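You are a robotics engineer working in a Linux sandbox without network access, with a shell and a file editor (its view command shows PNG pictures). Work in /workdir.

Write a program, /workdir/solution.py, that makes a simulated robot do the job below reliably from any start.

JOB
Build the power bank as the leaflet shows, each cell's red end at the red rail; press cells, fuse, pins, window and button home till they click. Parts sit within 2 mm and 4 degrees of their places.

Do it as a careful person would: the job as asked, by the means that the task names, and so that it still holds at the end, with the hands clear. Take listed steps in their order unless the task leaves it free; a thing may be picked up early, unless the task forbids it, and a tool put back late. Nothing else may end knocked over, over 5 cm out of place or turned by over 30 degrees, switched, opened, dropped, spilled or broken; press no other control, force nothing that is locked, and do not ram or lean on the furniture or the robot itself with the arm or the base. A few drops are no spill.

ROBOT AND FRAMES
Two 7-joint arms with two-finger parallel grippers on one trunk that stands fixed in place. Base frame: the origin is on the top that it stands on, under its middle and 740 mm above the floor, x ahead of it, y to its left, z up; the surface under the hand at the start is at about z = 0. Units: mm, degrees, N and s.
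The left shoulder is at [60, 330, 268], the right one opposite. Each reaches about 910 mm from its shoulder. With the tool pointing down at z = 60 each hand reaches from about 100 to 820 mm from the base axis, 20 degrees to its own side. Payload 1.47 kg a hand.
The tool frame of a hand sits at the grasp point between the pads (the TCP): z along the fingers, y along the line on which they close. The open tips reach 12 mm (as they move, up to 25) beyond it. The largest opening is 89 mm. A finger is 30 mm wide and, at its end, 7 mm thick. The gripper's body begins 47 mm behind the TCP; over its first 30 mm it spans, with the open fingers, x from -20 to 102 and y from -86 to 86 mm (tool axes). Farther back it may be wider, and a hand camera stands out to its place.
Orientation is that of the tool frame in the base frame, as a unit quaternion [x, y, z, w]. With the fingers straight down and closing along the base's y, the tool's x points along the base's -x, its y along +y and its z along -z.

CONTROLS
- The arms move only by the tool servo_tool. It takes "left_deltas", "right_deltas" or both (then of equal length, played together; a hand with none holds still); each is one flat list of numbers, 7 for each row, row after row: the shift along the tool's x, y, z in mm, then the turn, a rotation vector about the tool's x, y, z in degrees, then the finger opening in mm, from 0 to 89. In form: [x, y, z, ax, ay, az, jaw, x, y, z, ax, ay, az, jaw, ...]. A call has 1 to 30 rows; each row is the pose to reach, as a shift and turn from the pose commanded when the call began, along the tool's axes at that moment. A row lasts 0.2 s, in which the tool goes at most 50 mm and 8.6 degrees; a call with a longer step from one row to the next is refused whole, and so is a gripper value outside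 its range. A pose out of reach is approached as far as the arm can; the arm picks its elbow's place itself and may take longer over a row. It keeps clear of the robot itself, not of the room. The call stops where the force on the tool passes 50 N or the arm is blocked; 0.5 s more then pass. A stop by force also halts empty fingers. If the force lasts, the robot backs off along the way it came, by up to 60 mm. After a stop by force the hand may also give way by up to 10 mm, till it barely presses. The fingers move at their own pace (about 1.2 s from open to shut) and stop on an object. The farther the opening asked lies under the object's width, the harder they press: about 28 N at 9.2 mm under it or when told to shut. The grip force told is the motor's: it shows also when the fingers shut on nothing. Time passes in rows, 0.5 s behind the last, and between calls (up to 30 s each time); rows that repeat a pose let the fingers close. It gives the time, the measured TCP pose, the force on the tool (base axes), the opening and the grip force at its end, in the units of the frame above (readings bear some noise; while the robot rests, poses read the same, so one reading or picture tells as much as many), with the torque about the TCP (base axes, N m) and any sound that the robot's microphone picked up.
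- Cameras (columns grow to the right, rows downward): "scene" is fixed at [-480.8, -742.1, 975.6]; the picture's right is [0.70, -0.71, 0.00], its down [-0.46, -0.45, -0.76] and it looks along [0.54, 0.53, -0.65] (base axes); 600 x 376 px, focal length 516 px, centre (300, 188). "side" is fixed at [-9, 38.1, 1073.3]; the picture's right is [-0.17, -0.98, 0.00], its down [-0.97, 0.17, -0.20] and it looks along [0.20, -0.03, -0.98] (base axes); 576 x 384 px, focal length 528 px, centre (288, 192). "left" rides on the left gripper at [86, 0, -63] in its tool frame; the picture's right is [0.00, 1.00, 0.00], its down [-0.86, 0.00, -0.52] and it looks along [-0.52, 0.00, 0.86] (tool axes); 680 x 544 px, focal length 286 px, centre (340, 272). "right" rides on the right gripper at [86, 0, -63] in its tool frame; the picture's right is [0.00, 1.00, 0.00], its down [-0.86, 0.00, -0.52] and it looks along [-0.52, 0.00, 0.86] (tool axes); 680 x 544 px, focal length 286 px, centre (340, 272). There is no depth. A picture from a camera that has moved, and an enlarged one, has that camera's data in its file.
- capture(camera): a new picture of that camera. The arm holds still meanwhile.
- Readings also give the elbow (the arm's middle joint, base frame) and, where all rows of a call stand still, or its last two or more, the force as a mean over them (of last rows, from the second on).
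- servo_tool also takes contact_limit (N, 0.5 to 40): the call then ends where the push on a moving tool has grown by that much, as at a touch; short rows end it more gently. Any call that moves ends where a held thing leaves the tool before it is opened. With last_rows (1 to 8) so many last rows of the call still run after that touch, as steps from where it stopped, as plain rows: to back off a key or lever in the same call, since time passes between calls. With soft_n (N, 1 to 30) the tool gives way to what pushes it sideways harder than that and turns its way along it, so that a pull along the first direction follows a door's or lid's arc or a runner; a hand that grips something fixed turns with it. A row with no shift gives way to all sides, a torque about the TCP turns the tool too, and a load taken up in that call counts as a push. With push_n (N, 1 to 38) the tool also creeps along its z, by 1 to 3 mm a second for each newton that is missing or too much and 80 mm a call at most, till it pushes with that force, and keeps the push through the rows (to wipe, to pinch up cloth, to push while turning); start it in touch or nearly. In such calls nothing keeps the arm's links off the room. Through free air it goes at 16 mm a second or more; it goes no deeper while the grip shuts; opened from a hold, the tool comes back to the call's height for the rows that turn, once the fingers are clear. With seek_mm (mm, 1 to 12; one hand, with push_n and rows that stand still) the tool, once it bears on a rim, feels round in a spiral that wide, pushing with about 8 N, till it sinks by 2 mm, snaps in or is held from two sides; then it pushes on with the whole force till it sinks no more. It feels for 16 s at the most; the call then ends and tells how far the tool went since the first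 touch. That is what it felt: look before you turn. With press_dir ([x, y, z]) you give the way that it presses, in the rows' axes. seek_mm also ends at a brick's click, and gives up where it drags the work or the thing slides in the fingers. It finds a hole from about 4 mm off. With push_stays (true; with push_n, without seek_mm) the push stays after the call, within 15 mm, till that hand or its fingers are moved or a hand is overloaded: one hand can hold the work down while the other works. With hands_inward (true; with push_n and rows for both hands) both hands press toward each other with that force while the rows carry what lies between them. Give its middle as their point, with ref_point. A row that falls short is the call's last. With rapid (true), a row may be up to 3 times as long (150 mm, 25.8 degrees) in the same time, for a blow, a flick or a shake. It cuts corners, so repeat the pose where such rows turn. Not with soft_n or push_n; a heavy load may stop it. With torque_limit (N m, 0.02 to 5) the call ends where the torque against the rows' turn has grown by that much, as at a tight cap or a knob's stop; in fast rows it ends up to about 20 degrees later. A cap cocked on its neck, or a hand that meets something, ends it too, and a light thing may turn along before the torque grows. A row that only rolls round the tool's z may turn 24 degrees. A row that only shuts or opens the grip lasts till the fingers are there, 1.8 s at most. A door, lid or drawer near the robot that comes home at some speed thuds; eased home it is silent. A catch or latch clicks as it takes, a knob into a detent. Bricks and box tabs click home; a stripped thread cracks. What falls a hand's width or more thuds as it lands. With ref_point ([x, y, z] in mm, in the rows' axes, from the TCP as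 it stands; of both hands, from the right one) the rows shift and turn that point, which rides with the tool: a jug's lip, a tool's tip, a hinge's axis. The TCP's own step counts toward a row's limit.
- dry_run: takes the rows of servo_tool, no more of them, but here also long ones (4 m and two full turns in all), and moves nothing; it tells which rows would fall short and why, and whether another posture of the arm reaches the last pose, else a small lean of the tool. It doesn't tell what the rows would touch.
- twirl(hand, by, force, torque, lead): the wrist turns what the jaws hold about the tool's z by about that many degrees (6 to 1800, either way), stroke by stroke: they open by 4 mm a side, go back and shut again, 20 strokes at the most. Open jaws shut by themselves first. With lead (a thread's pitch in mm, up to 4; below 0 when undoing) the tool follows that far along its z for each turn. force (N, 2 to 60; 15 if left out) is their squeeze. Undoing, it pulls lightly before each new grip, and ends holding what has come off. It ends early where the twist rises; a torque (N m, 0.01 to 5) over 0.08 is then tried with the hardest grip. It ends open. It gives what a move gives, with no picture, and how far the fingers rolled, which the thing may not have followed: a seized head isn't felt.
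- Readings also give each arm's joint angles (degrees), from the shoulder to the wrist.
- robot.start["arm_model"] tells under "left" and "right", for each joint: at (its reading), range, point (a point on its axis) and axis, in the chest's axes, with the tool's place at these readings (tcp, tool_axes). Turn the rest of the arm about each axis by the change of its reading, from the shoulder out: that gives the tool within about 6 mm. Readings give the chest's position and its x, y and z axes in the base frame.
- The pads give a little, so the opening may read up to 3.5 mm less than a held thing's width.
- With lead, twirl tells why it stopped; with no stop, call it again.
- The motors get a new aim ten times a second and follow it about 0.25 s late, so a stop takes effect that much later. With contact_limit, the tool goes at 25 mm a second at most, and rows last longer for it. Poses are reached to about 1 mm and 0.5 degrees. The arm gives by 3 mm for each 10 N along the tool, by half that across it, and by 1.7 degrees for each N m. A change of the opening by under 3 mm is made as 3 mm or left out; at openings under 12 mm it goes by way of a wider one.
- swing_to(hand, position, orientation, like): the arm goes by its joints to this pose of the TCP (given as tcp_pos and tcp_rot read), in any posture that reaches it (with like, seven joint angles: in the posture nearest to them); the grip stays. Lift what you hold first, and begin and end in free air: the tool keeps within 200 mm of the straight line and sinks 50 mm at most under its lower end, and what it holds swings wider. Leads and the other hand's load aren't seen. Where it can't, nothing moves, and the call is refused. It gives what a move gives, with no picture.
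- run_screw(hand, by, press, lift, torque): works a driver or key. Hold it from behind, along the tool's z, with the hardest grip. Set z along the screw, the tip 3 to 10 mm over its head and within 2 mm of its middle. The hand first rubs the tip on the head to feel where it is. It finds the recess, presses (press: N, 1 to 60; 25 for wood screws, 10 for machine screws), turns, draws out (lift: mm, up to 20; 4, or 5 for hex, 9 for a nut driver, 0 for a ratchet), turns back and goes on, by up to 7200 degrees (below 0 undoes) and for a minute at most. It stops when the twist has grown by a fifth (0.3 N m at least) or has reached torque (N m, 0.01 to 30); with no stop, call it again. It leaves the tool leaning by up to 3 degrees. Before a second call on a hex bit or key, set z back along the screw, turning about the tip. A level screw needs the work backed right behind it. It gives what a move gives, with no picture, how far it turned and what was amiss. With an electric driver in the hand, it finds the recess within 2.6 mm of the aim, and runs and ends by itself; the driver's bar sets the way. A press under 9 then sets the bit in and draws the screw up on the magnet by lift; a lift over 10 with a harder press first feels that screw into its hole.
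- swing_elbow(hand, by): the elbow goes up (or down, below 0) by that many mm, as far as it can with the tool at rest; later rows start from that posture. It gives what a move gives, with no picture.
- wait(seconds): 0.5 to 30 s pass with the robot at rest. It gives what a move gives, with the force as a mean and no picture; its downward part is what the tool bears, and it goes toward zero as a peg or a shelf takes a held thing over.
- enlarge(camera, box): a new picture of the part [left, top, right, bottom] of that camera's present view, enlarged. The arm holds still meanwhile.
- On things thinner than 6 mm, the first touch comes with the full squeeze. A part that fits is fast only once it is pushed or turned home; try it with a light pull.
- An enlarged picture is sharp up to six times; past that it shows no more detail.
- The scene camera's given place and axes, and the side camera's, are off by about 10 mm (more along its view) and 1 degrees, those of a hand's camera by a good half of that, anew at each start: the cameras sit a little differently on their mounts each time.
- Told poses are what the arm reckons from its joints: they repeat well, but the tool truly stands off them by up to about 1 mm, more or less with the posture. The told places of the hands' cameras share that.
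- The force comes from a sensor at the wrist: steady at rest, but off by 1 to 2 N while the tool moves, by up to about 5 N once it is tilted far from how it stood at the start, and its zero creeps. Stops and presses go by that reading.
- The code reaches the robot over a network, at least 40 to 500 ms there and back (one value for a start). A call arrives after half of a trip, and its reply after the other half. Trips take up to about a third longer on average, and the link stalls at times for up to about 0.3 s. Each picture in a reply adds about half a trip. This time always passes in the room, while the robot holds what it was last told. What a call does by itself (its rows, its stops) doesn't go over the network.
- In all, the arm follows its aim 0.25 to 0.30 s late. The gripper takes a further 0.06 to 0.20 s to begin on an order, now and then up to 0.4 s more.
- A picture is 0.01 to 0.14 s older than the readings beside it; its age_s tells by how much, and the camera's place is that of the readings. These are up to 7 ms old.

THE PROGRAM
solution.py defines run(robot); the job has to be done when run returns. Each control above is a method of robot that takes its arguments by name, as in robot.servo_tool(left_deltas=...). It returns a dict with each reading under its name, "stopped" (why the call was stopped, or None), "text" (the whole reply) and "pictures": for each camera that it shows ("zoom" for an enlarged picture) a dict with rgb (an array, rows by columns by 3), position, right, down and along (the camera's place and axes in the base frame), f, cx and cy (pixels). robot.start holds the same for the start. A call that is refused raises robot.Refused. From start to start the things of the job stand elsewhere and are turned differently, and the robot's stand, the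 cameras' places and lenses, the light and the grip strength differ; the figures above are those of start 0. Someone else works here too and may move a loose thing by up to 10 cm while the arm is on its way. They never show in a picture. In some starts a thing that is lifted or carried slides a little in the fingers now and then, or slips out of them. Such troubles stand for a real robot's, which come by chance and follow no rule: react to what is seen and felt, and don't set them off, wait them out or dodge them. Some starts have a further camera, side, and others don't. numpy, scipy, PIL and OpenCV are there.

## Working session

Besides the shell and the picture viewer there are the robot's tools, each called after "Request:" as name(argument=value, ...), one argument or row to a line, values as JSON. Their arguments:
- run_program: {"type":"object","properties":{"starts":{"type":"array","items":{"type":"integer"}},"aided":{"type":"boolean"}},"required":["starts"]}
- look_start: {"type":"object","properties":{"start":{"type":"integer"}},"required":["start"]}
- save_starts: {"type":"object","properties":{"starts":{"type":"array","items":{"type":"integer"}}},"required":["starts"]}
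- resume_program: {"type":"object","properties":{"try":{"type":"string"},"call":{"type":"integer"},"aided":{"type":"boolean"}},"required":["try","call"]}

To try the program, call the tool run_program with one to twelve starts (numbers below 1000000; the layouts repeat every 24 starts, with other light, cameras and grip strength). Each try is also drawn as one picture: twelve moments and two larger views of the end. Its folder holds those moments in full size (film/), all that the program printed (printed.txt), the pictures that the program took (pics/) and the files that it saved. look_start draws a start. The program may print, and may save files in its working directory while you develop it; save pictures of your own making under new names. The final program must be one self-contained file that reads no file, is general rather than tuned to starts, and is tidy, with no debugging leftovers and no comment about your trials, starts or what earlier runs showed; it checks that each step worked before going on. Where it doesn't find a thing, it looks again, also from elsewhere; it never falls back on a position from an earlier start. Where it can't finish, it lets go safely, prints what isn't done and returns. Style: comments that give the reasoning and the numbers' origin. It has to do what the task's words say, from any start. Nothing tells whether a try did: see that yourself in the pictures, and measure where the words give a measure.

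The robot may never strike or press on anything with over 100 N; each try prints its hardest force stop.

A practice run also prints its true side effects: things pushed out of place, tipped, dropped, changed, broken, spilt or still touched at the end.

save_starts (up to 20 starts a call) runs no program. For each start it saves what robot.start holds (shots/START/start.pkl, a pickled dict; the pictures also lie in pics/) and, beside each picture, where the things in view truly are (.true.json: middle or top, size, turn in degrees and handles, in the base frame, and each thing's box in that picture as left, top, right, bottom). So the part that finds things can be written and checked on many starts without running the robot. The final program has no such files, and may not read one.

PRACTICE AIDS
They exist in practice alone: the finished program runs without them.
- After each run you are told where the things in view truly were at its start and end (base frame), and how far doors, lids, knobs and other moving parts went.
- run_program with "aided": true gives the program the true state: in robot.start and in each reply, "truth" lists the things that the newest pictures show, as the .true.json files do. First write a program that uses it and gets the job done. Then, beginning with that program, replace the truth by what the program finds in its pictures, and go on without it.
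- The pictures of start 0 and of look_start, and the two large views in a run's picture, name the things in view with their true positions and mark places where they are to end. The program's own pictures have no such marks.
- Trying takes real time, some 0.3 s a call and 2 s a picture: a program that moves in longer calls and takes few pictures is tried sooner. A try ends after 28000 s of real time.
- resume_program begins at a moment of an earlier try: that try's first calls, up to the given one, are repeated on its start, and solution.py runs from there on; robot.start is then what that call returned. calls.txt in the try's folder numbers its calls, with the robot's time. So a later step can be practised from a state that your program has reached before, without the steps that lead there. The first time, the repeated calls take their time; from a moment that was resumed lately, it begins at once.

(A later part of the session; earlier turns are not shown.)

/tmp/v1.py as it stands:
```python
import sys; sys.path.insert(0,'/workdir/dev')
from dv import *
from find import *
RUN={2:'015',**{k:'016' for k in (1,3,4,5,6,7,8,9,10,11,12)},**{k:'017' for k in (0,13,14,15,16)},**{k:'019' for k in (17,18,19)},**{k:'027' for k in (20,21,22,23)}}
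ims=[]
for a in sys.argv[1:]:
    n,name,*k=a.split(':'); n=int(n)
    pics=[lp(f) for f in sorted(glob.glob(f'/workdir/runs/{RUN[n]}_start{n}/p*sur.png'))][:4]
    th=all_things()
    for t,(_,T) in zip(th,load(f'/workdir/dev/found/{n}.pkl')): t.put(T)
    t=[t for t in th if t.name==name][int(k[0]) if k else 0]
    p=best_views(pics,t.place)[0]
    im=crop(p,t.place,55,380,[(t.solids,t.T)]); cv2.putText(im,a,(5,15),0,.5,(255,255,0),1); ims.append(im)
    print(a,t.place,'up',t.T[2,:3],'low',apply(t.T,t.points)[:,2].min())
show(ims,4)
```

View /tmp/a.png

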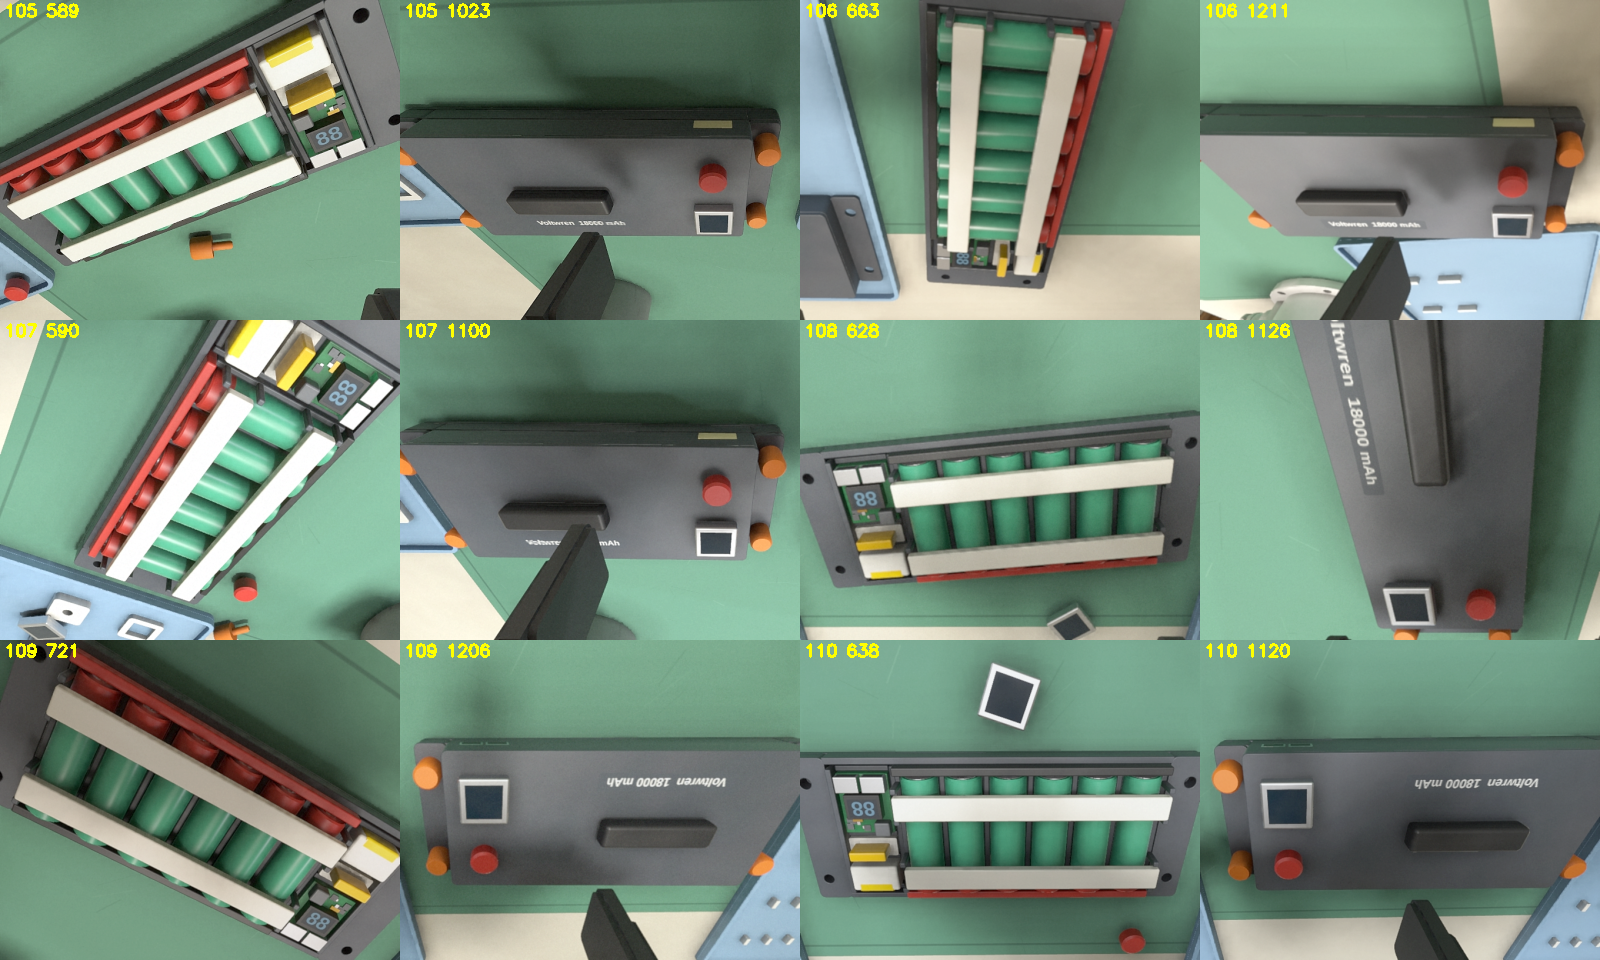

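Request:
run_program(
  starts=[111,112,113,115,116,117],
)

```text
start 111: the program ran to its end; ended at 1688 s after 1082 calls; force stops 0; side effects: none; picture: runs/049_start111/film.png
truly, at the start (base frame, mm): power bank case middle [192.0, -61.0, 13.0], turned -42.0 degrees; socket board middle [318.0, 363.0, 8.0], turned -126.0 degrees; torch module middle [388.0, 250.0, 8.0], turned 111.0 degrees; cell pad middle [228.0, -312.0, 14.0], turned -90.0 degrees; cell pad middle [183.0, -312.0, 14.0], turned -90.0 degrees; power bank lid middle [310.0, -312.0, 18.0], turned -90.0 degrees; flat fuse middle [238.0, 150.0, 15.0], turned -90.0 degrees; round cell middle [313.0, 275.0, 14.0], turned -90.0 degrees; round cell middle [313.0, 239.0, 14.0], turned 90.0 degrees; round cell middle [313.0, 203.0, 14.0], turned -90.0 degrees; round cell middle [313.0, 167.0, 14.0], turned -90.0 degrees; round cell middle [313.0, 131.0, 14.0], turned 90.0 degrees; round cell middle [313.0, 95.0, 14.0], turned -90.0 degrees; corner pin middle [249.0, 322.0, 7.0], turned 25.0 degrees; corner pin middle [388.0, 205.0, 7.0], turned -6.0 degrees; corner pin middle [203.0, 263.0, 11.0], turned 50.0 degrees
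truly, at the end (base frame, mm): power bank case middle [239.0, -68.0, 13.0], turned -67.0 degrees; socket board middle [250.0, -136.0, 11.0], turned -67.0 degrees; torch module middle [289.0, -120.0, 11.0], turned -67.0 degrees; cell pad middle [251.0, -44.0, 25.0], turned 113.0 degrees; cell pad middle [214.0, -60.0, 25.0], turned -67.0 degrees; power bank lid middle [239.0, -67.0, 26.0], turned -67.0 degrees; flat fuse middle [273.0, -127.0, 14.0], turned -67.0 degrees; round cell middle [219.0, -22.0, 12.0], turned -67.0 degrees; round cell middle [254.0, -103.0, 12.0], turned -67.0 degrees; round cell middle [228.0, -42.0, 13.0], turned -67.0 degrees; round cell middle [211.0, -1.0, 13.0], turned -67.0 degrees; round cell middle [237.0, -63.0, 13.0], turned -67.0 degrees; round cell middle [246.0, -83.0, 12.0], turned -67.0 degrees; corner pin middle [303.0, -145.0, 17.0], turned 101.0 degrees; corner pin middle [227.0, 32.0, 16.0], turned 125.0 degrees; corner pin middle [251.0, -167.0, 16.0], turned -83.0 degrees
Looking again, as the fingers met something at the case.
Fitted: board; 17 to go.
Fitted: torch; 16 to go.
Fitted: fuse; 15 to go.
Fitted: cell; 14 to go.
Fitted: cell; 13 to go.
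Fitted: cell; 12 to go.
Looking again, as the fingers met something at the cell.
Fitted: cell; 11 to go.
Fitted: cell; 10 to go.
Fitted: cell; 9 to go.
Fitted: pad; 8 to go.
Fitted: pad; 7 to go.
Fitted: lid; 6 to go.
Looking again, as the fingers met something at the pin.
Fitted: pin; 5 to go.
Fitted: pin; 4 to go.
Fitted: pin; 3 to go.
Fitted: pin; 2 to go.
Fitted: window; 1 to go.
Fitted: button; 0 to go.

start 112: the program ran to its end; ended at 1828 s after 1121 calls; force stops 0; side effects: none; picture: runs/049_start112/film.png
truly, at the start (base frame, mm): power bank case middle [221.0, -75.0, 13.0], turned -89.0 degrees; socket board middle [164.0, 326.0, 8.0], turned -91.0 degrees; torch module middle [153.0, 378.0, 8.0], turned -79.0 degrees; cell pad middle [228.0, -312.0, 14.0], turned -90.0 degrees; cell pad middle [183.0, -312.0, 14.0], turned -90.0 degrees; power bank lid middle [310.0, -312.0, 18.0], turned -90.0 degrees; flat fuse middle [145.0, 42.0, 3.0], turned 70.0 degrees; round cell middle [318.0, 395.0, 9.0], turned 65.0 degrees; round cell middle [313.0, 239.0, 14.0], turned 90.0 degrees; round cell middle [313.0, 203.0, 14.0], turned -90.0 degrees; round cell middle [313.0, 167.0, 14.0], turned -90.0 degrees; round cell middle [313.0, 131.0, 14.0], turned 90.0 degrees; round cell middle [313.0, 95.0, 14.0], turned -90.0 degrees; corner pin middle [377.0, 254.0, 10.0], turned -4.0 degrees; corner pin middle [384.0, 327.0, 7.0], turned 59.0 degrees; corner pin middle [204.0, 261.0, 11.0], turned 121.0 degrees
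truly, at the end (base frame, mm): power bank case middle [212.0, -76.0, 13.0], turned -89.0 degrees; socket board middle [196.0, -144.0, 11.0], turned -90.0 degrees; torch module middle [238.0, -144.0, 11.0], turned -90.0 degrees; cell pad middle [232.0, -60.0, 25.0], turned -89.0 degrees; cell pad middle [192.0, -60.0, 25.0], turned -89.0 degrees; power bank lid middle [212.0, -76.0, 26.0], turned -89.0 degrees; flat fuse middle [221.0, -144.0, 14.0], turned 91.0 degrees; round cell middle [212.0, -4.0, 13.0], turned -89.0 degrees; round cell middle [213.0, -115.0, 12.0], turned -89.0 degrees; round cell middle [212.0, -71.0, 13.0], turned -90.0 degrees; round cell middle [212.0, -26.0, 13.0], turned -90.0 degrees; round cell middle [212.0, -48.0, 13.0], turned -90.0 degrees; round cell middle [212.0, -93.0, 13.0], turned -89.0 degrees; corner pin middle [239.0, 21.0, 16.0], turned -76.0 degrees; corner pin middle [185.0, -173.0, 16.0], turned 82.0 degrees; corner pin middle [183.0, 20.0, 16.0], turned 77.0 degrees
Fitted: board; 17 to go.
Fitted: torch; 16 to go.
Fitted: fuse; 15 to go.
Fitted: cell; 14 to go.
Fitted: cell; 13 to go.
Fitted: cell; 12 to go.
Fitted: cell; 11 to go.
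Fitted: cell; 10 to go.
Fitted: cell; 9 to go.
Fitted: pad; 8 to go.
Fitted: pad; 7 to go.
Fitted: lid; 6 to go.
Looking again, as the right hand has lost its part.
Fitted: pin; 5 to go.
Fitted: pin; 4 to go.
Fitted: pin; 3 to go.
Fitted: pin; 2 to go.
Fitted: window; 1 to go.
Fitted: button; 0 to go.

start 113: the program ran to its end; ended at 3987 s after 2156 calls; force stops 0; side effects: none; picture: runs/049_start113/film.png
truly, at the start (base frame, mm): power bank case middle [197.0, -112.0, 13.0], turned -15.0 degrees; socket board middle [176.0, 391.0, 8.0], turned 124.0 degrees; torch module middle [350.0, 325.0, 8.0], turned -8.0 degrees; cell pad middle [228.0, -312.0, 14.0], turned -90.0 degrees; cell pad middle [183.0, -312.0, 14.0], turned -90.0 degrees; power bank lid middle [310.0, -312.0, 18.0], turned -90.0 degrees; flat fuse middle [215.0, 73.0, 9.0], turned -89.0 degrees; round cell middle [303.0, 270.0, 14.0], turned -88.0 degrees; round cell middle [304.0, 234.0, 14.0], turned 92.0 degrees; round cell middle [305.0, 198.0, 14.0], turned -88.0 degrees; round cell middle [213.0, 182.0, 13.0], turned 168.0 degrees; round cell middle [307.0, 126.0, 14.0], turned 92.0 degrees; round cell middle [305.0, 69.0, 13.0], turned 95.0 degrees; corner pin middle [284.0, 319.0, 7.0], turned -124.0 degrees; corner pin middle [220.0, 261.0, 11.0], turned 2.0 degrees; corner pin middle [320.0, 400.0, 7.0], turned 78.0 degrees
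truly, at the end (base frame, mm): power bank case middle [249.0, -110.0, 13.0], turned -16.0 degrees; socket board middle [310.0, -146.0, 11.0], turned -16.0 degrees; torch module middle [321.0, -105.0, 11.0], turned -16.0 degrees; cell pad middle [239.0, -86.0, 24.0], turned 164.0 degrees; cell pad middle [227.0, -125.0, 24.0], turned -16.0 degrees; power bank lid middle [250.0, -110.0, 26.0], turned -16.0 degrees; flat fuse middle [316.0, -121.0, 14.0], turned -16.0 degrees; round cell middle [201.0, -96.0, 13.0], turned -16.0 degrees; round cell middle [287.0, -121.0, 13.0], turned -16.0 degrees; round cell middle [265.0, -115.0, 12.0], turned -16.0 degrees; round cell middle [180.0, -90.0, 12.0], turned -16.0 degrees; round cell middle [223.0, -103.0, 12.0], turned -16.0 degrees; round cell middle [244.0, -109.0, 12.0], turned -16.0 degrees; corner pin middle [350.0, -110.0, 16.0], turned 154.0 degrees; corner pin middle [334.0, -164.0, 15.0], turned -5.0 degrees; corner pin middle [164.0, -57.0, 16.0], turned 155.0 degrees
Fitted: board; 17 to go.
Fitted: torch; 16 to go.
Looking again, as the fuse is not at its place.
Fitted: fuse; 15 to go.
Fitted: cell; 14 to go.
Fitted: cell; 13 to go.
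Fitted: cell; 12 to go.
Fitted: cell; 11 to go.
Fitted: cell; 10 to go.
Fitted: cell; 9 to go.
Fitted: pad; 8 to go.
Fitted: pad; 7 to go.
Looking again, as the lid does not go in.
Looking again, as the lid is not where it was.
Looking again, as the lid does not go in.
Looking again, as the pad is not at its place.
Fitted: lid; 6 to go.
Fitted: pin; 5 to go.
Fitted: pin; 4 to go.
Fitted: pin; 3 to go.
Fitted: pin; 2 to go.
Fitted: window; 1 to go.
Fitted: button; 0 to go.

start 115: the program ran to its end; ended at 1869 s after 1208 calls; force stops 0; side effects: none; picture: runs/049_start115/film.png
truly, at the start (base frame, mm): power bank case middle [213.0, -70.0, 13.0], turned -90.0 degrees; socket board middle [219.0, 223.0, 12.0], turned 80.0 degrees; torch module middle [164.0, 373.0, 8.0], turned -36.0 degrees; cell pad middle [228.0, -312.0, 14.0], turned -90.0 degrees; cell pad middle [183.0, -312.0, 14.0], turned -90.0 degrees; power bank lid middle [310.0, -312.0, 18.0], turned -90.0 degrees; flat fuse middle [213.0, 138.0, 7.0], turned 3.0 degrees; round cell middle [313.0, 275.0, 14.0], turned -90.0 degrees; round cell middle [313.0, 239.0, 14.0], turned 90.0 degrees; round cell middle [313.0, 203.0, 14.0], turned -90.0 degrees; round cell middle [313.0, 167.0, 14.0], turned -90.0 degrees; round cell middle [313.0, 131.0, 14.0], turned 90.0 degrees; round cell middle [353.0, 12.0, 9.0], turned -99.0 degrees; corner pin middle [283.0, 302.0, 11.0], turned -112.0 degrees; corner pin middle [159.0, 177.0, 11.0], turned -19.0 degrees; corner pin middle [140.0, 248.0, 10.0], turned -164.0 degrees
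truly, at the end (base frame, mm): power bank case middle [208.0, -66.0, 13.0], turned -90.0 degrees; socket board middle [190.0, -133.0, 11.0], turned -90.0 degrees; torch module middle [232.0, -134.0, 11.0], turned -90.0 degrees; cell pad middle [188.0, -49.0, 25.0], turned 90.0 degrees; cell pad middle [228.0, -49.0, 25.0], turned -90.0 degrees; power bank lid middle [208.0, -65.0, 26.0], turned -90.0 degrees; flat fuse middle [216.0, -134.0, 14.0], turned -90.0 degrees; round cell middle [208.0, -16.0, 12.0], turned -90.0 degrees; round cell middle [208.0, -105.0, 12.0], turned -90.0 degrees; round cell middle [208.0, -82.0, 13.0], turned -90.0 degrees; round cell middle [208.0, -38.0, 13.0], turned -90.0 degrees; round cell middle [208.0, -60.0, 13.0], turned -90.0 degrees; round cell middle [208.0, 6.0, 13.0], turned 90.0 degrees; corner pin middle [180.0, -162.0, 16.0], turned -76.0 degrees; corner pin middle [236.0, 31.0, 16.0], turned 55.0 degrees; corner pin middle [236.0, -162.0, 15.0], turned -55.0 degrees
Fitted: board; 17 to go.
Looking again, as the left hand missed the torch.
Fitted: torch; 16 to go.
Fitted: fuse; 15 to go.
Fitted: cell; 14 to go.
Fitted: cell; 13 to go.
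Fitted: cell; 12 to go.
Fitted: cell; 11 to go.
Fitted: cell; 10 to go.
Fitted: cell; 9 to go.
Fitted: pad; 8 to go.
Fitted: pad; 7 to go.
Fitted: lid; 6 to go.
Fitted: pin; 5 to go.
Looking again, as the fingers met something at the pin.
Fitted: pin; 4 to go.
Fitted: pin; 3 to go.
Fitted: pin; 2 to go.
Fitted: window; 1 to go.
Fitted: button; 0 to go.

start 116: the program ran to its end; ended at 1450 s after 966 calls; force stops 0; side effects: none; picture: runs/049_start116/film.png
truly, at the start (base frame, mm): power bank case middle [226.0, -76.0, 13.0], turned -93.0 degrees; socket board middle [384.0, 348.0, 8.0], turned -59.0 degrees; torch module middle [170.0, 404.0, 8.0], turned 132.0 degrees; cell pad middle [228.0, -312.0, 14.0], turned -90.0 degrees; cell pad middle [183.0, -312.0, 14.0], turned -90.0 degrees; power bank lid middle [310.0, -312.0, 18.0], turned -90.0 degrees; flat fuse middle [238.0, 150.0, 15.0], turned -90.0 degrees; round cell middle [313.0, 275.0, 14.0], turned -90.0 degrees; round cell middle [313.0, 239.0, 14.0], turned 90.0 degrees; round cell middle [313.0, 203.0, 14.0], turned -90.0 degrees; round cell middle [313.0, 167.0, 14.0], turned -90.0 degrees; round cell middle [313.0, 131.0, 14.0], turned 90.0 degrees; round cell middle [313.0, 95.0, 14.0], turned -90.0 degrees; corner pin middle [251.0, 188.0, 11.0], turned 47.0 degrees; corner pin middle [376.0, 171.0, 10.0], turned 0.0 degrees; corner pin middle [231.0, 352.0, 7.0], turned 142.0 degrees
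truly, at the end (base frame, mm): power bank case middle [221.0, -64.0, 13.0], turned -93.0 degrees; socket board middle [201.0, -131.0, 11.0], turned -93.0 degrees; cell pad middle [202.0, -45.0, 25.0], turned 87.0 degrees; cell pad middle [241.0, -48.0, 24.0], turned -93.0 degrees; power bank lid middle [221.0, -64.0, 26.0], turned -93.0 degrees; round cell middle [224.0, 8.0, 12.0], turned -93.0 degrees; round cell middle [221.0, -58.0, 13.0], turned -92.0 degrees; round cell middle [223.0, -14.0, 12.0], turned -92.0 degrees; round cell middle [222.0, -36.0, 13.0], turned -92.0 degrees; round cell middle [220.0, -81.0, 13.0], turned -92.0 degrees; round cell middle [219.0, -103.0, 12.0], turned -92.0 degrees; corner pin middle [188.0, -159.0, 16.0], turned -116.0 degrees; corner pin middle [244.0, -162.0, 15.0], turned 95.0 degrees; corner pin middle [198.0, 34.0, 16.0], turned -124.0 degrees; corner pin middle [253.0, 31.0, 16.0], turned 99.0 degrees; display window middle [199.0, -131.0, 31.0], turned 87.0 degrees
Fitted: board; 17 to go.
Fitted: torch; 16 to go.
Fitted: fuse; 15 to go.
Fitted: cell; 14 to go.
Fitted: cell; 13 to go.
Fitted: cell; 12 to go.
Fitted: cell; 11 to go.
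Fitted: cell; 10 to go.
Fitted: cell; 9 to go.
Fitted: pad; 8 to go.
Fitted: pad; 7 to go.
Fitted: lid; 6 to go.
Fitted: pin; 5 to go.
Fitted: pin; 4 to go.
Fitted: pin; 3 to go.
Fitted: pin; 2 to go.
Fitted: window; 1 to go.
Looking again, as the button is not where it was.
Fitted: button; 0 to go.

start 117: the program ran to its end; ended at 1728 s after 1082 calls; force stops 0; side effects: none; picture: runs/049_start117/film.png
truly, at the start (base frame, mm): power bank case middle [226.0, -76.0, 13.0], turned -91.0 degrees; socket board middle [179.0, 389.0, 8.0], turned 58.0 degrees; torch module middle [309.0, 358.0, 8.0], turned 98.0 degrees; cell pad middle [228.0, -312.0, 14.0], turned -90.0 degrees; cell pad middle [183.0, -312.0, 14.0], turned -90.0 degrees; power bank lid middle [310.0, -312.0, 18.0], turned -90.0 degrees; flat fuse middle [233.0, 125.0, 7.0], turned -161.0 degrees; round cell middle [213.0, 334.0, 9.0], turned 70.0 degrees; round cell middle [313.0, 239.0, 14.0], turned 90.0 degrees; round cell middle [313.0, 203.0, 14.0], turned -90.0 degrees; round cell middle [313.0, 167.0, 14.0], turned -90.0 degrees; round cell middle [313.0, 131.0, 14.0], turned 90.0 degrees; round cell middle [329.0, 76.0, 13.0], turned 87.0 degrees; corner pin middle [238.0, 189.0, 11.0], turned 161.0 degrees; corner pin middle [344.0, 294.0, 11.0], turned -175.0 degrees; corner pin middle [230.0, 275.0, 11.0], turned -54.0 degrees
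truly, at the end (base frame, mm): power bank case middle [224.0, -59.0, 13.0], turned -92.0 degrees; socket board middle [205.0, -127.0, 11.0], turned -92.0 degrees; torch module middle [247.0, -128.0, 11.0], turned -92.0 degrees; cell pad middle [244.0, -43.0, 24.0], turned 88.0 degrees; cell pad middle [204.0, -42.0, 25.0], turned -92.0 degrees; power bank lid middle [223.0, -59.0, 26.0], turned -92.0 degrees; flat fuse middle [230.0, -127.0, 14.0], turned -92.0 degrees; round cell middle [226.0, 12.0, 12.0], turned -92.0 degrees; round cell middle [223.0, -76.0, 13.0], turned -92.0 degrees; round cell middle [224.0, -54.0, 12.0], turned -92.0 degrees; round cell middle [224.0, -32.0, 13.0], turned -91.0 degrees; round cell middle [222.0, -98.0, 12.0], turned -91.0 degrees; round cell middle [225.0, -10.0, 12.0], turned -91.0 degrees; corner pin middle [199.0, 38.0, 16.0], turned -85.0 degrees; corner pin middle [249.0, -157.0, 15.0], turned 79.0 degrees; corner pin middle [255.0, 36.0, 16.0], turned -103.0 degrees
Fitted: board; 17 to go.
Fitted: torch; 16 to go.
Fitted: fuse; 15 to go.
Fitted: cell; 14 to go.
Fitted: cell; 13 to go.
Fitted: cell; 12 to go.
Fitted: cell; 11 to go.
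Fitted: cell; 10 to go.
Fitted: cell; 9 to go.
Fitted: pad; 8 to go.
Looking again, as the fingers met something at the pad.
Fitted: pad; 7 to go.
Fitted: lid; 6 to go.
Fitted: pin; 5 to go.
Fitted: pin; 4 to go.
Fitted: pin; 3 to go.
Fitted: pin; 2 to go.
Fitted: window; 1 to go.
Fitted: button; 0 to go.
```

```bash
cd /workdir && cmp solution.py finals/v1.py && python3 dev/ends.py 049 && ls runs | tail -8 && cat runs/049_start113/printed.txt
```

```text
048_start109
048_start110
049_start111
049_start112
049_start113
049_start115
049_start116
049_start117
Fitted: board; 17 to go.
Fitted: torch; 16 to go.
Looking again, as the fuse is not at its place.
Fitted: fuse; 15 to go.
Fitted: cell; 14 to go.
Fitted: cell; 13 to go.
Fitted: cell; 12 to go.
Fitted: cell; 11 to go.
Fitted: cell; 10 to go.
Fitted: cell; 9 to go.
Fitted: pad; 8 to go.
Fitted: pad; 7 to go.
Looking again, as the lid does not go in.
Looking again, as the lid is not where it was.
Looking again, as the lid does not go in.
Looking again, as the pad is not at its place.
Fitted: lid; 6 to go.
Fitted: pin; 5 to go.
Fitted: pin; 4 to go.
Fitted: pin; 3 to go.
Fitted: pin; 2 to go.
Fitted: window; 1 to go.
Fitted: button; 0 to go.
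```

View /tmp/a.png

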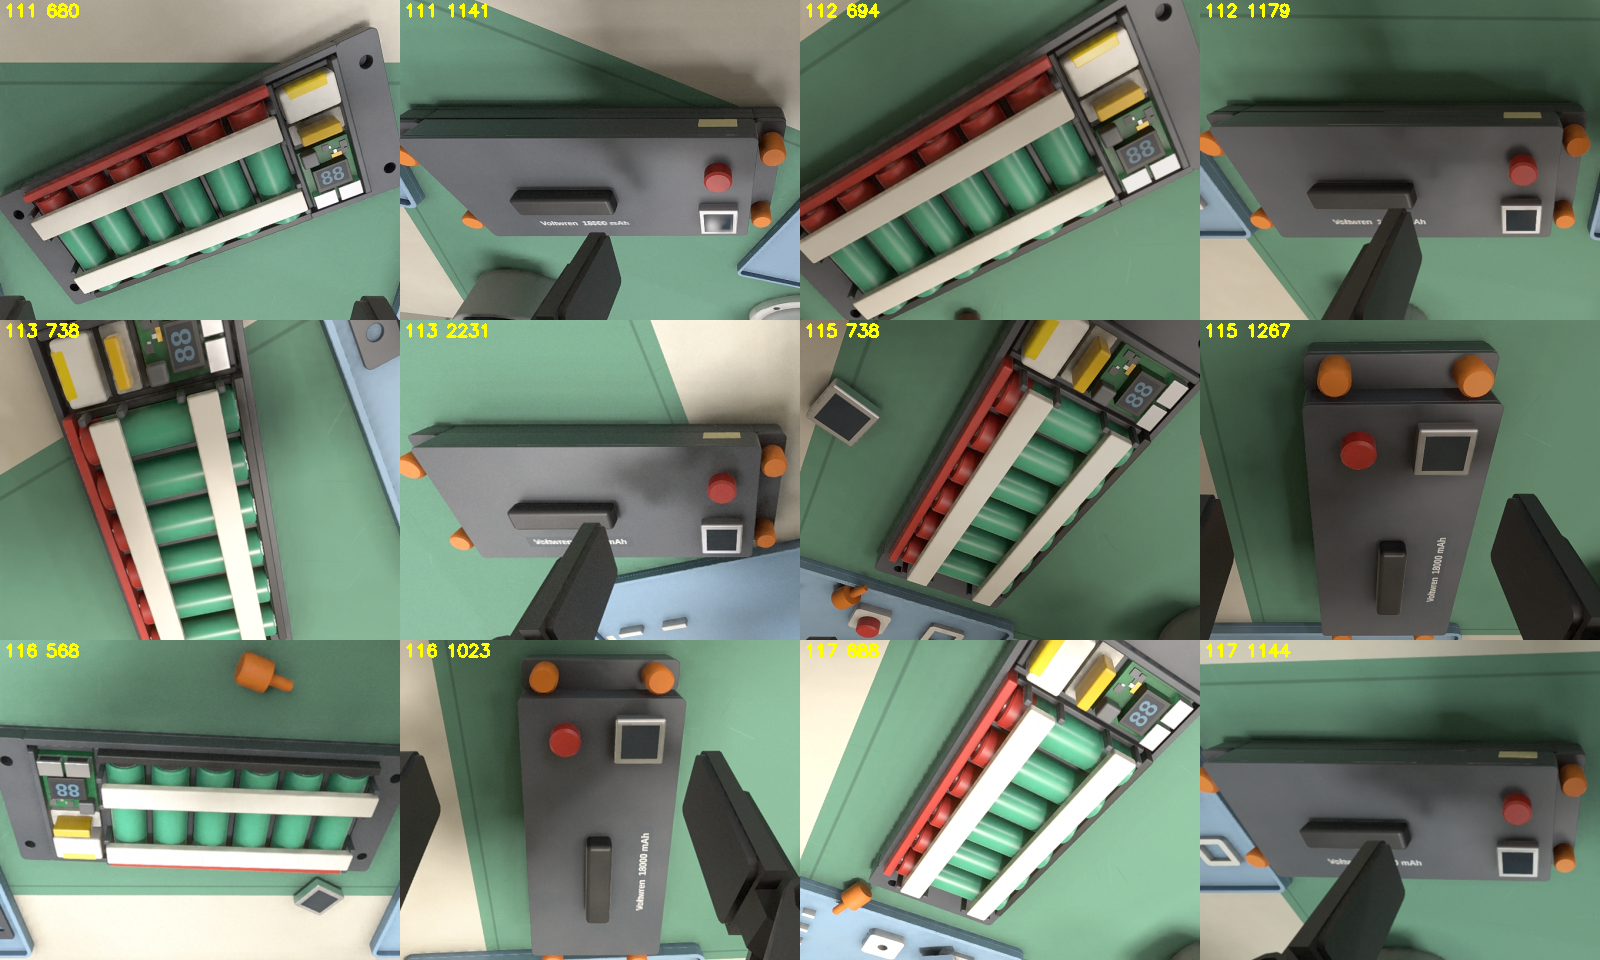

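```bash
cd /workdir && cat dev/ends.py; ls runs/049_start113; ls runs/049_start113/pics | wc -l; wc -l runs/049_start113/calls.txt; head -5 runs/049_start113/calls.txt
```

```text
# ends.py run : for each try the picture before the lid and the last one
import sys,glob,json,cv2,numpy as np
rows=[]
for d in sorted(glob.glob(f'/workdir/runs/{sys.argv[1]}_start*')):
    fs=sorted(glob.glob(d+'/pics/*_zoom.json'),key=lambda f:int(f.split('/')[-1].split('_')[0]))
    aim=[]
    for f in fs:
        j=json.load(open(f)); r=np.array(j['along'])+np.array(j['right'])*(340-j['cx'])/j['f']+np.array(j['down'])*(272-j['cy'])/j['f']
        p=np.array(j['position']); aim.append(p+r*(15-p[2])/r[2])
    aim=np.array(aim)
    ks=[k for k in range(60,len(fs)) if np.linalg.norm(aim[k,:2]-(310,-312))<45 and json.load(open(fs[k]))['f']<560]
    k=ks[0] if ks else len(fs)//2
    while np.linalg.norm(aim[k-1,:2]-(310,-312))<120: k-=1
    ims=[]
    for i in ((k-1,len(fs)-1) if len(sys.argv)<3 else (k-1,k-2)):
        im=cv2.resize(cv2.imread(fs[i][:-4]+'png'),(400,320),interpolation=cv2.INTER_AREA); im=np.clip(255*(im/255.)**0.75,0,255).astype(np.uint8)
        cv2.putText(im,d.split('start')[-1]+' '+fs[i].split('/')[-1][:-10],(4,16),0,.55,(0,255,255),2); ims.append(im)
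    rows.append(np.hstack(ims))
while len(rows)%2: rows.append(0*rows[0])
cv2.imwrite('/tmp/a.png',np.vstack([np.hstack(rows[i:i+2]) for i in range(0,len(rows),2)]))
calls.txt
film
film.png
pics
printed.txt
solution.py
842
2154 runs/049_start113/calls.txt
1 4.2 s swing_to
2 6.1 s swing_to
3 12.6 s swing_to
4 13.5 s servo_tool
5 13.6 s capture
```

```bash
cd /workdir && awk '{print $4}' runs/049_start113/calls.txt | sort | uniq -c; grep -n "def \|^class " solution.py | sed -n 1,220p
```

```text
      2 capture
     20 dry_run
    415 enlarge
   1513 servo_tool
    204 swing_to
32:def unit(v):
37:def turn(axis, degrees):
42:def pose(R=None, p=(0, 0, 0)):
50:def shift(x=0.0, y=0.0, z=0.0):
54:def spin(axis, degrees):
59:def inv(T):
63:def apply(T, points):
68:def around(points, margin):
73:def frame(x, z, p=(0, 0, 0)):
80:def down(yaw=0.0, tilt=0.0):
85:def between(A, B, share):
91:def distance(A, B):
95:def angle_between(Ra, Rb):
99:class Chain:
102:    def __init__(self, start, name):
114:    def forward(self, Q):
128:    def poses(self, Q):
135:    def pose_of(self, q):
138:    def solve(self, T, seeds, rounds=40, margin=4.0):
162:    def spheres(self, Q, gap=89.0, load=()):
207:class Solid:
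211:    def __init__(self, points, colour=None, weight=1.0, longest=np.inf):
224:    def outline(self, eye, spacing):
238:    def placed(self, T, weight=1.0):
242:    def entry(self, eye, rays):
250:def gaps(points, things, most):
268:def box(x, y, z, colour=None, bevel=0.0, corner=0.0, weight=1.0, longest=np.inf):
280:def rod(radius, z, colour=None, bevels=(0, 0), at=(0, 0), weight=1.0):
288:def band(value, low, high, soft):
303:class Picture:
306:    def __init__(self, shot, camera, screens=()):
315:    def like(self, colour):
328:    def eye(self):
331:    def project(self, points):
336:    def inside(self, pixels, margin=0.0):
339:    def scale(self, point):
344:def sample(image, pixels):
350:def depth_to(things, eye, rays):
363:def visible_outline(pic, solids, T, spacing, screens=()):
389:def find_edges(pic, pixels, normals, reach, inner=None):
415:def moved(T, change):
420:def edge_rows(pic, world, normals, origin):
428:def edge_terms(pic, solids, T, reach, screens=()):
442:def stiffness(shifts, turns, axes=np.eye(3)):
448:def offset_of(T, start):
456:def solve_edges(terms, prior, drift, slack, tolerance):
475:def fit(solids, T, pics, prior, reaches=(3, 2, 1.2, 0.8, 0.8), screens=(), middle=None):
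492:def lattice(radius, step, heights=(0,)):
498:def agreement(pics, solids, T, shifts=np.zeros((1, 3)), blur=1.0, screens=()):
522:def match(solids, poses, pics, shifts, blur=1.0, screens=()):
531:def uncovered(pic, things, margin=2.5):
547:def from_above(pic, image, z):
555:def patches(pics, colour, z, known=(), thin=1):
592:class Failed(Exception):
596:class NoWay(Failed):
600:class Slipped(Failed):
604:class Refusal(Failed):
608:def to_segment(points, a, b):
615:def tip_reach(gap):
620:def foot_room(tools, gap):
630:class Arm:
633:    def __init__(self, rig, name):
647:    def read(self, what):
652:    def T(self):
656:    def q(self):
660:    def gap(self):
664:    def span(self):
668:    def clearance(self, Q, floor=None, other=None, near=False, jaw=None):
699:    def strain(self, Q, **how):
710:    def learn(self, n=5000):
720:    def seeds(self, poses, n):
730:    def postures(self, options, tries=16, start=None, **how):
751:    def swingable(self, Q):
759:    def strays(self, q):
765:    def free(self, a, b, floor=CLUTTER_TOP + 8):
775:    def stations(self, a, b):
782:        def direct(i, k):
795:    def route(self, goal):
826:    def swing(self, q):
841:    def rows(self, poses):
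847:    def permitted(self, poses):
852:    def servo(self, poses, jaw=None, bearing=False, **options):
863:    def steps(self, A, B, step):
868:    def line(self, T, jaw=None, step=25.0, **options):
872:    def set_jaw(self, jaw):
876:    def open_wide(self, jaws=(89, 65, 45)):
883:    def foresee(self, poses, q=None):
896:    def ease(self, q):
909:    def lowest(self, T):
914:    def glide(self, poses, limit=np.inf, **how):
928:    def swing_near(self, q):
945:    def travel(self, poses, **how):
963:    def travel_any(self, runs, **how):
971:    def lift(self, height, step=25.0):
988:    def rise(self):
994:    def park(self):
1005:class Rig:
1008:    def __init__(self, robot, kind):
1013:    def call(self, control, **arguments):
1043:def mark(x, y, z, colour, weight=1.0):
1048:def hole(radius, at, z, colour='edge', weight=1.0):
1088:def tray(a, b):
1095:def stand(x, y, a, b, top):
1109:def slope(z, front, depth, colour=None):
1118:def tongue(half, y, z, corner):
1125:def fingers(gap):
1141:def told_camera(shot):
1147:class Hand(Arm):
1150:    def __init__(self, rig, name):
1156:    def develop(self, shot):
1164:    def enlarged(self, bounds):
1167:    def picture(self, points=None):
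1179:    def panorama(self):
1185:    def facing(self, point, far, yaw, tilt, above=0.2):
1190:    def go_to_any(self, poses):
1198:    def find_fingers(self):
1219:    def calibrate(self, case=None, pics=()):
1252:def resting(up):
1257:class Thing:
1262:    def __init__(self, name, solids, cues, ups=(UP,), period=360, levels=(0, 4)):
1275:    def T(self):
1279:    def place(self):
1282:    def put(self, T, hand=None):
1286:    def lose(self):
1291:    def leeway(self, height=0.7):
1295:    def levelled(self, T, level):
1302:    def judge(self, T, pics, prior, known, reaches=(3, 2, 1.2, 0.8, 0.5)):
1307:    def stains(self, T, pics, known):
1323:    def locate(self, pics, spot, point, known, radius, angle=None):
1339:    def perches(self, pics, place, reach, known, step):
1353:    def tumbled(self, pics, place, reach, known, random):
1377:    def candidates(self, pics, known):
1392:def best_views(pics, point, n=3):
1399:def all_things():
1423:class Bench:
1426:    def __init__(self, robot):
1434:    def known(self, *but):
1438:    def over_case(self, points, margin=0.0):
1443:    def covered(self):
1450:    def level_at(self, point):
1455:    def overlook(self, hand, spot, stray=0.0):
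1463:    def calibrate(self):
1482:    def possible(self, thing, T):
1496:    def doubted(self, thing, T):
1500:    def find_leaflet(self, pics):
1508:    def search(self, pics, things, wanted=None):
1518:    def survey(self, stray=0.0, wanted=None):
1536:    def close_ups(self, place, reach):
1552:    def loosely(self, part, T, pics):
1561:    def fallen(self, part, pics, place, reach):
1566:    def settle(self, part, starts, pics):
1579:    def refit(self, part, pics, place, reach):
1590:    def inspect(self, part):
1605:    def hunt(self, part, place, reach=70):
1653:def opening(width):
1659:def hand_points(width):
1662:    def rim(half, corner, end, back):
1676:def tightness(gap):
1681:def crowding(tools, width, things):
1694:def on_pad(x, z, tip):
1699:def shallowness(bite):
1704:def midway(grip):
1712:def all_grasps(part):
1741:def rough_grasps(part, random):
1765:def way(grasps, T, things, steepest=50):
1777:def pickings(part, choice, things):
1786:def settings(grasps, base, seat, drop, things, steepest, per_mm=1.5):
1800:def placings(part, choice, case, homes, drop, things):
1807:def heights(grasps):
1814:def upright(grasps):
1819:def gives(part, grasps):
1826:def sharing(giving, taking):
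1831:def run_to(tool, height=CLUTTER_TOP + 12):
1837:def touching(part, T, tools, direction):
1854:def shifted(tools, steps):
1861:def leanings(random, count=3000):
1873:def roomiest(tools, things, count):
1879:def pressings(part, things, random):
1892:def pushings(part, angle, things, random):
1911:def spheres_round(part):
1934:def holds(hand, width):
1939:def capsized(part, up):
1944:def cramped(T):
1951:class Job(Bench):
1954:    def __init__(self, robot):
1966:    def obstacles(self, part):
1972:    def walls(self, part):
1976:    def efforts(self, hand, runs, **how):
1984:    def in_reach(self, hand, ways):
1995:    def homes(self, part):
2000:    def endings(self, part, choice, hands):
2007:    def takings(self, part, giver, grasps):
2012:    def plans(self, part, choice, detour):
2032:    def outlook(self, part, T, detour=np.inf):
2040:    def set_out(self, part, plans):
2063:    def close_on(self, part, hand, width, local, rough=False):
2075:    def let_go(self, part):
2083:    def approach(self, hand, T, short=1.5, step=8.0):
2088:    def hover(self, part, hand):
2097:    def take(self, part, plans):
2112:    def pick(self, part, plans):
2124:    def strokes(self, part, rests, tools, costs, steps):
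2142:    def draggings(self, part):
2167:    def drag(self, part, options):
2197:    def check_hold(self, part, pic):
2204:        def judged(T, mm, degrees):
2222:    def meetings(self, part):
2232:    def hand_over(self, part, width, local):
2277:    def clearings(self, part):
2289:    def put_down(self, part):
2318:    def above(self, hand, tool):
2322:    def move_case(self):
2355:    def sight_case(self, pic, near=False):
2369:    def bear_down(self, hand, goal, force):
2390:    def install(self, part, seat, drop):
2395:        def tool(height):
2428:    def press(self, part, seat, hand):
2448:    def at_home(self, part, seat, pics, height=0.0):
2455:    def confirm(self, part, seat, pics, height=0.0):
2461:    def review(self, part, seat, hand, height=0.0):
```

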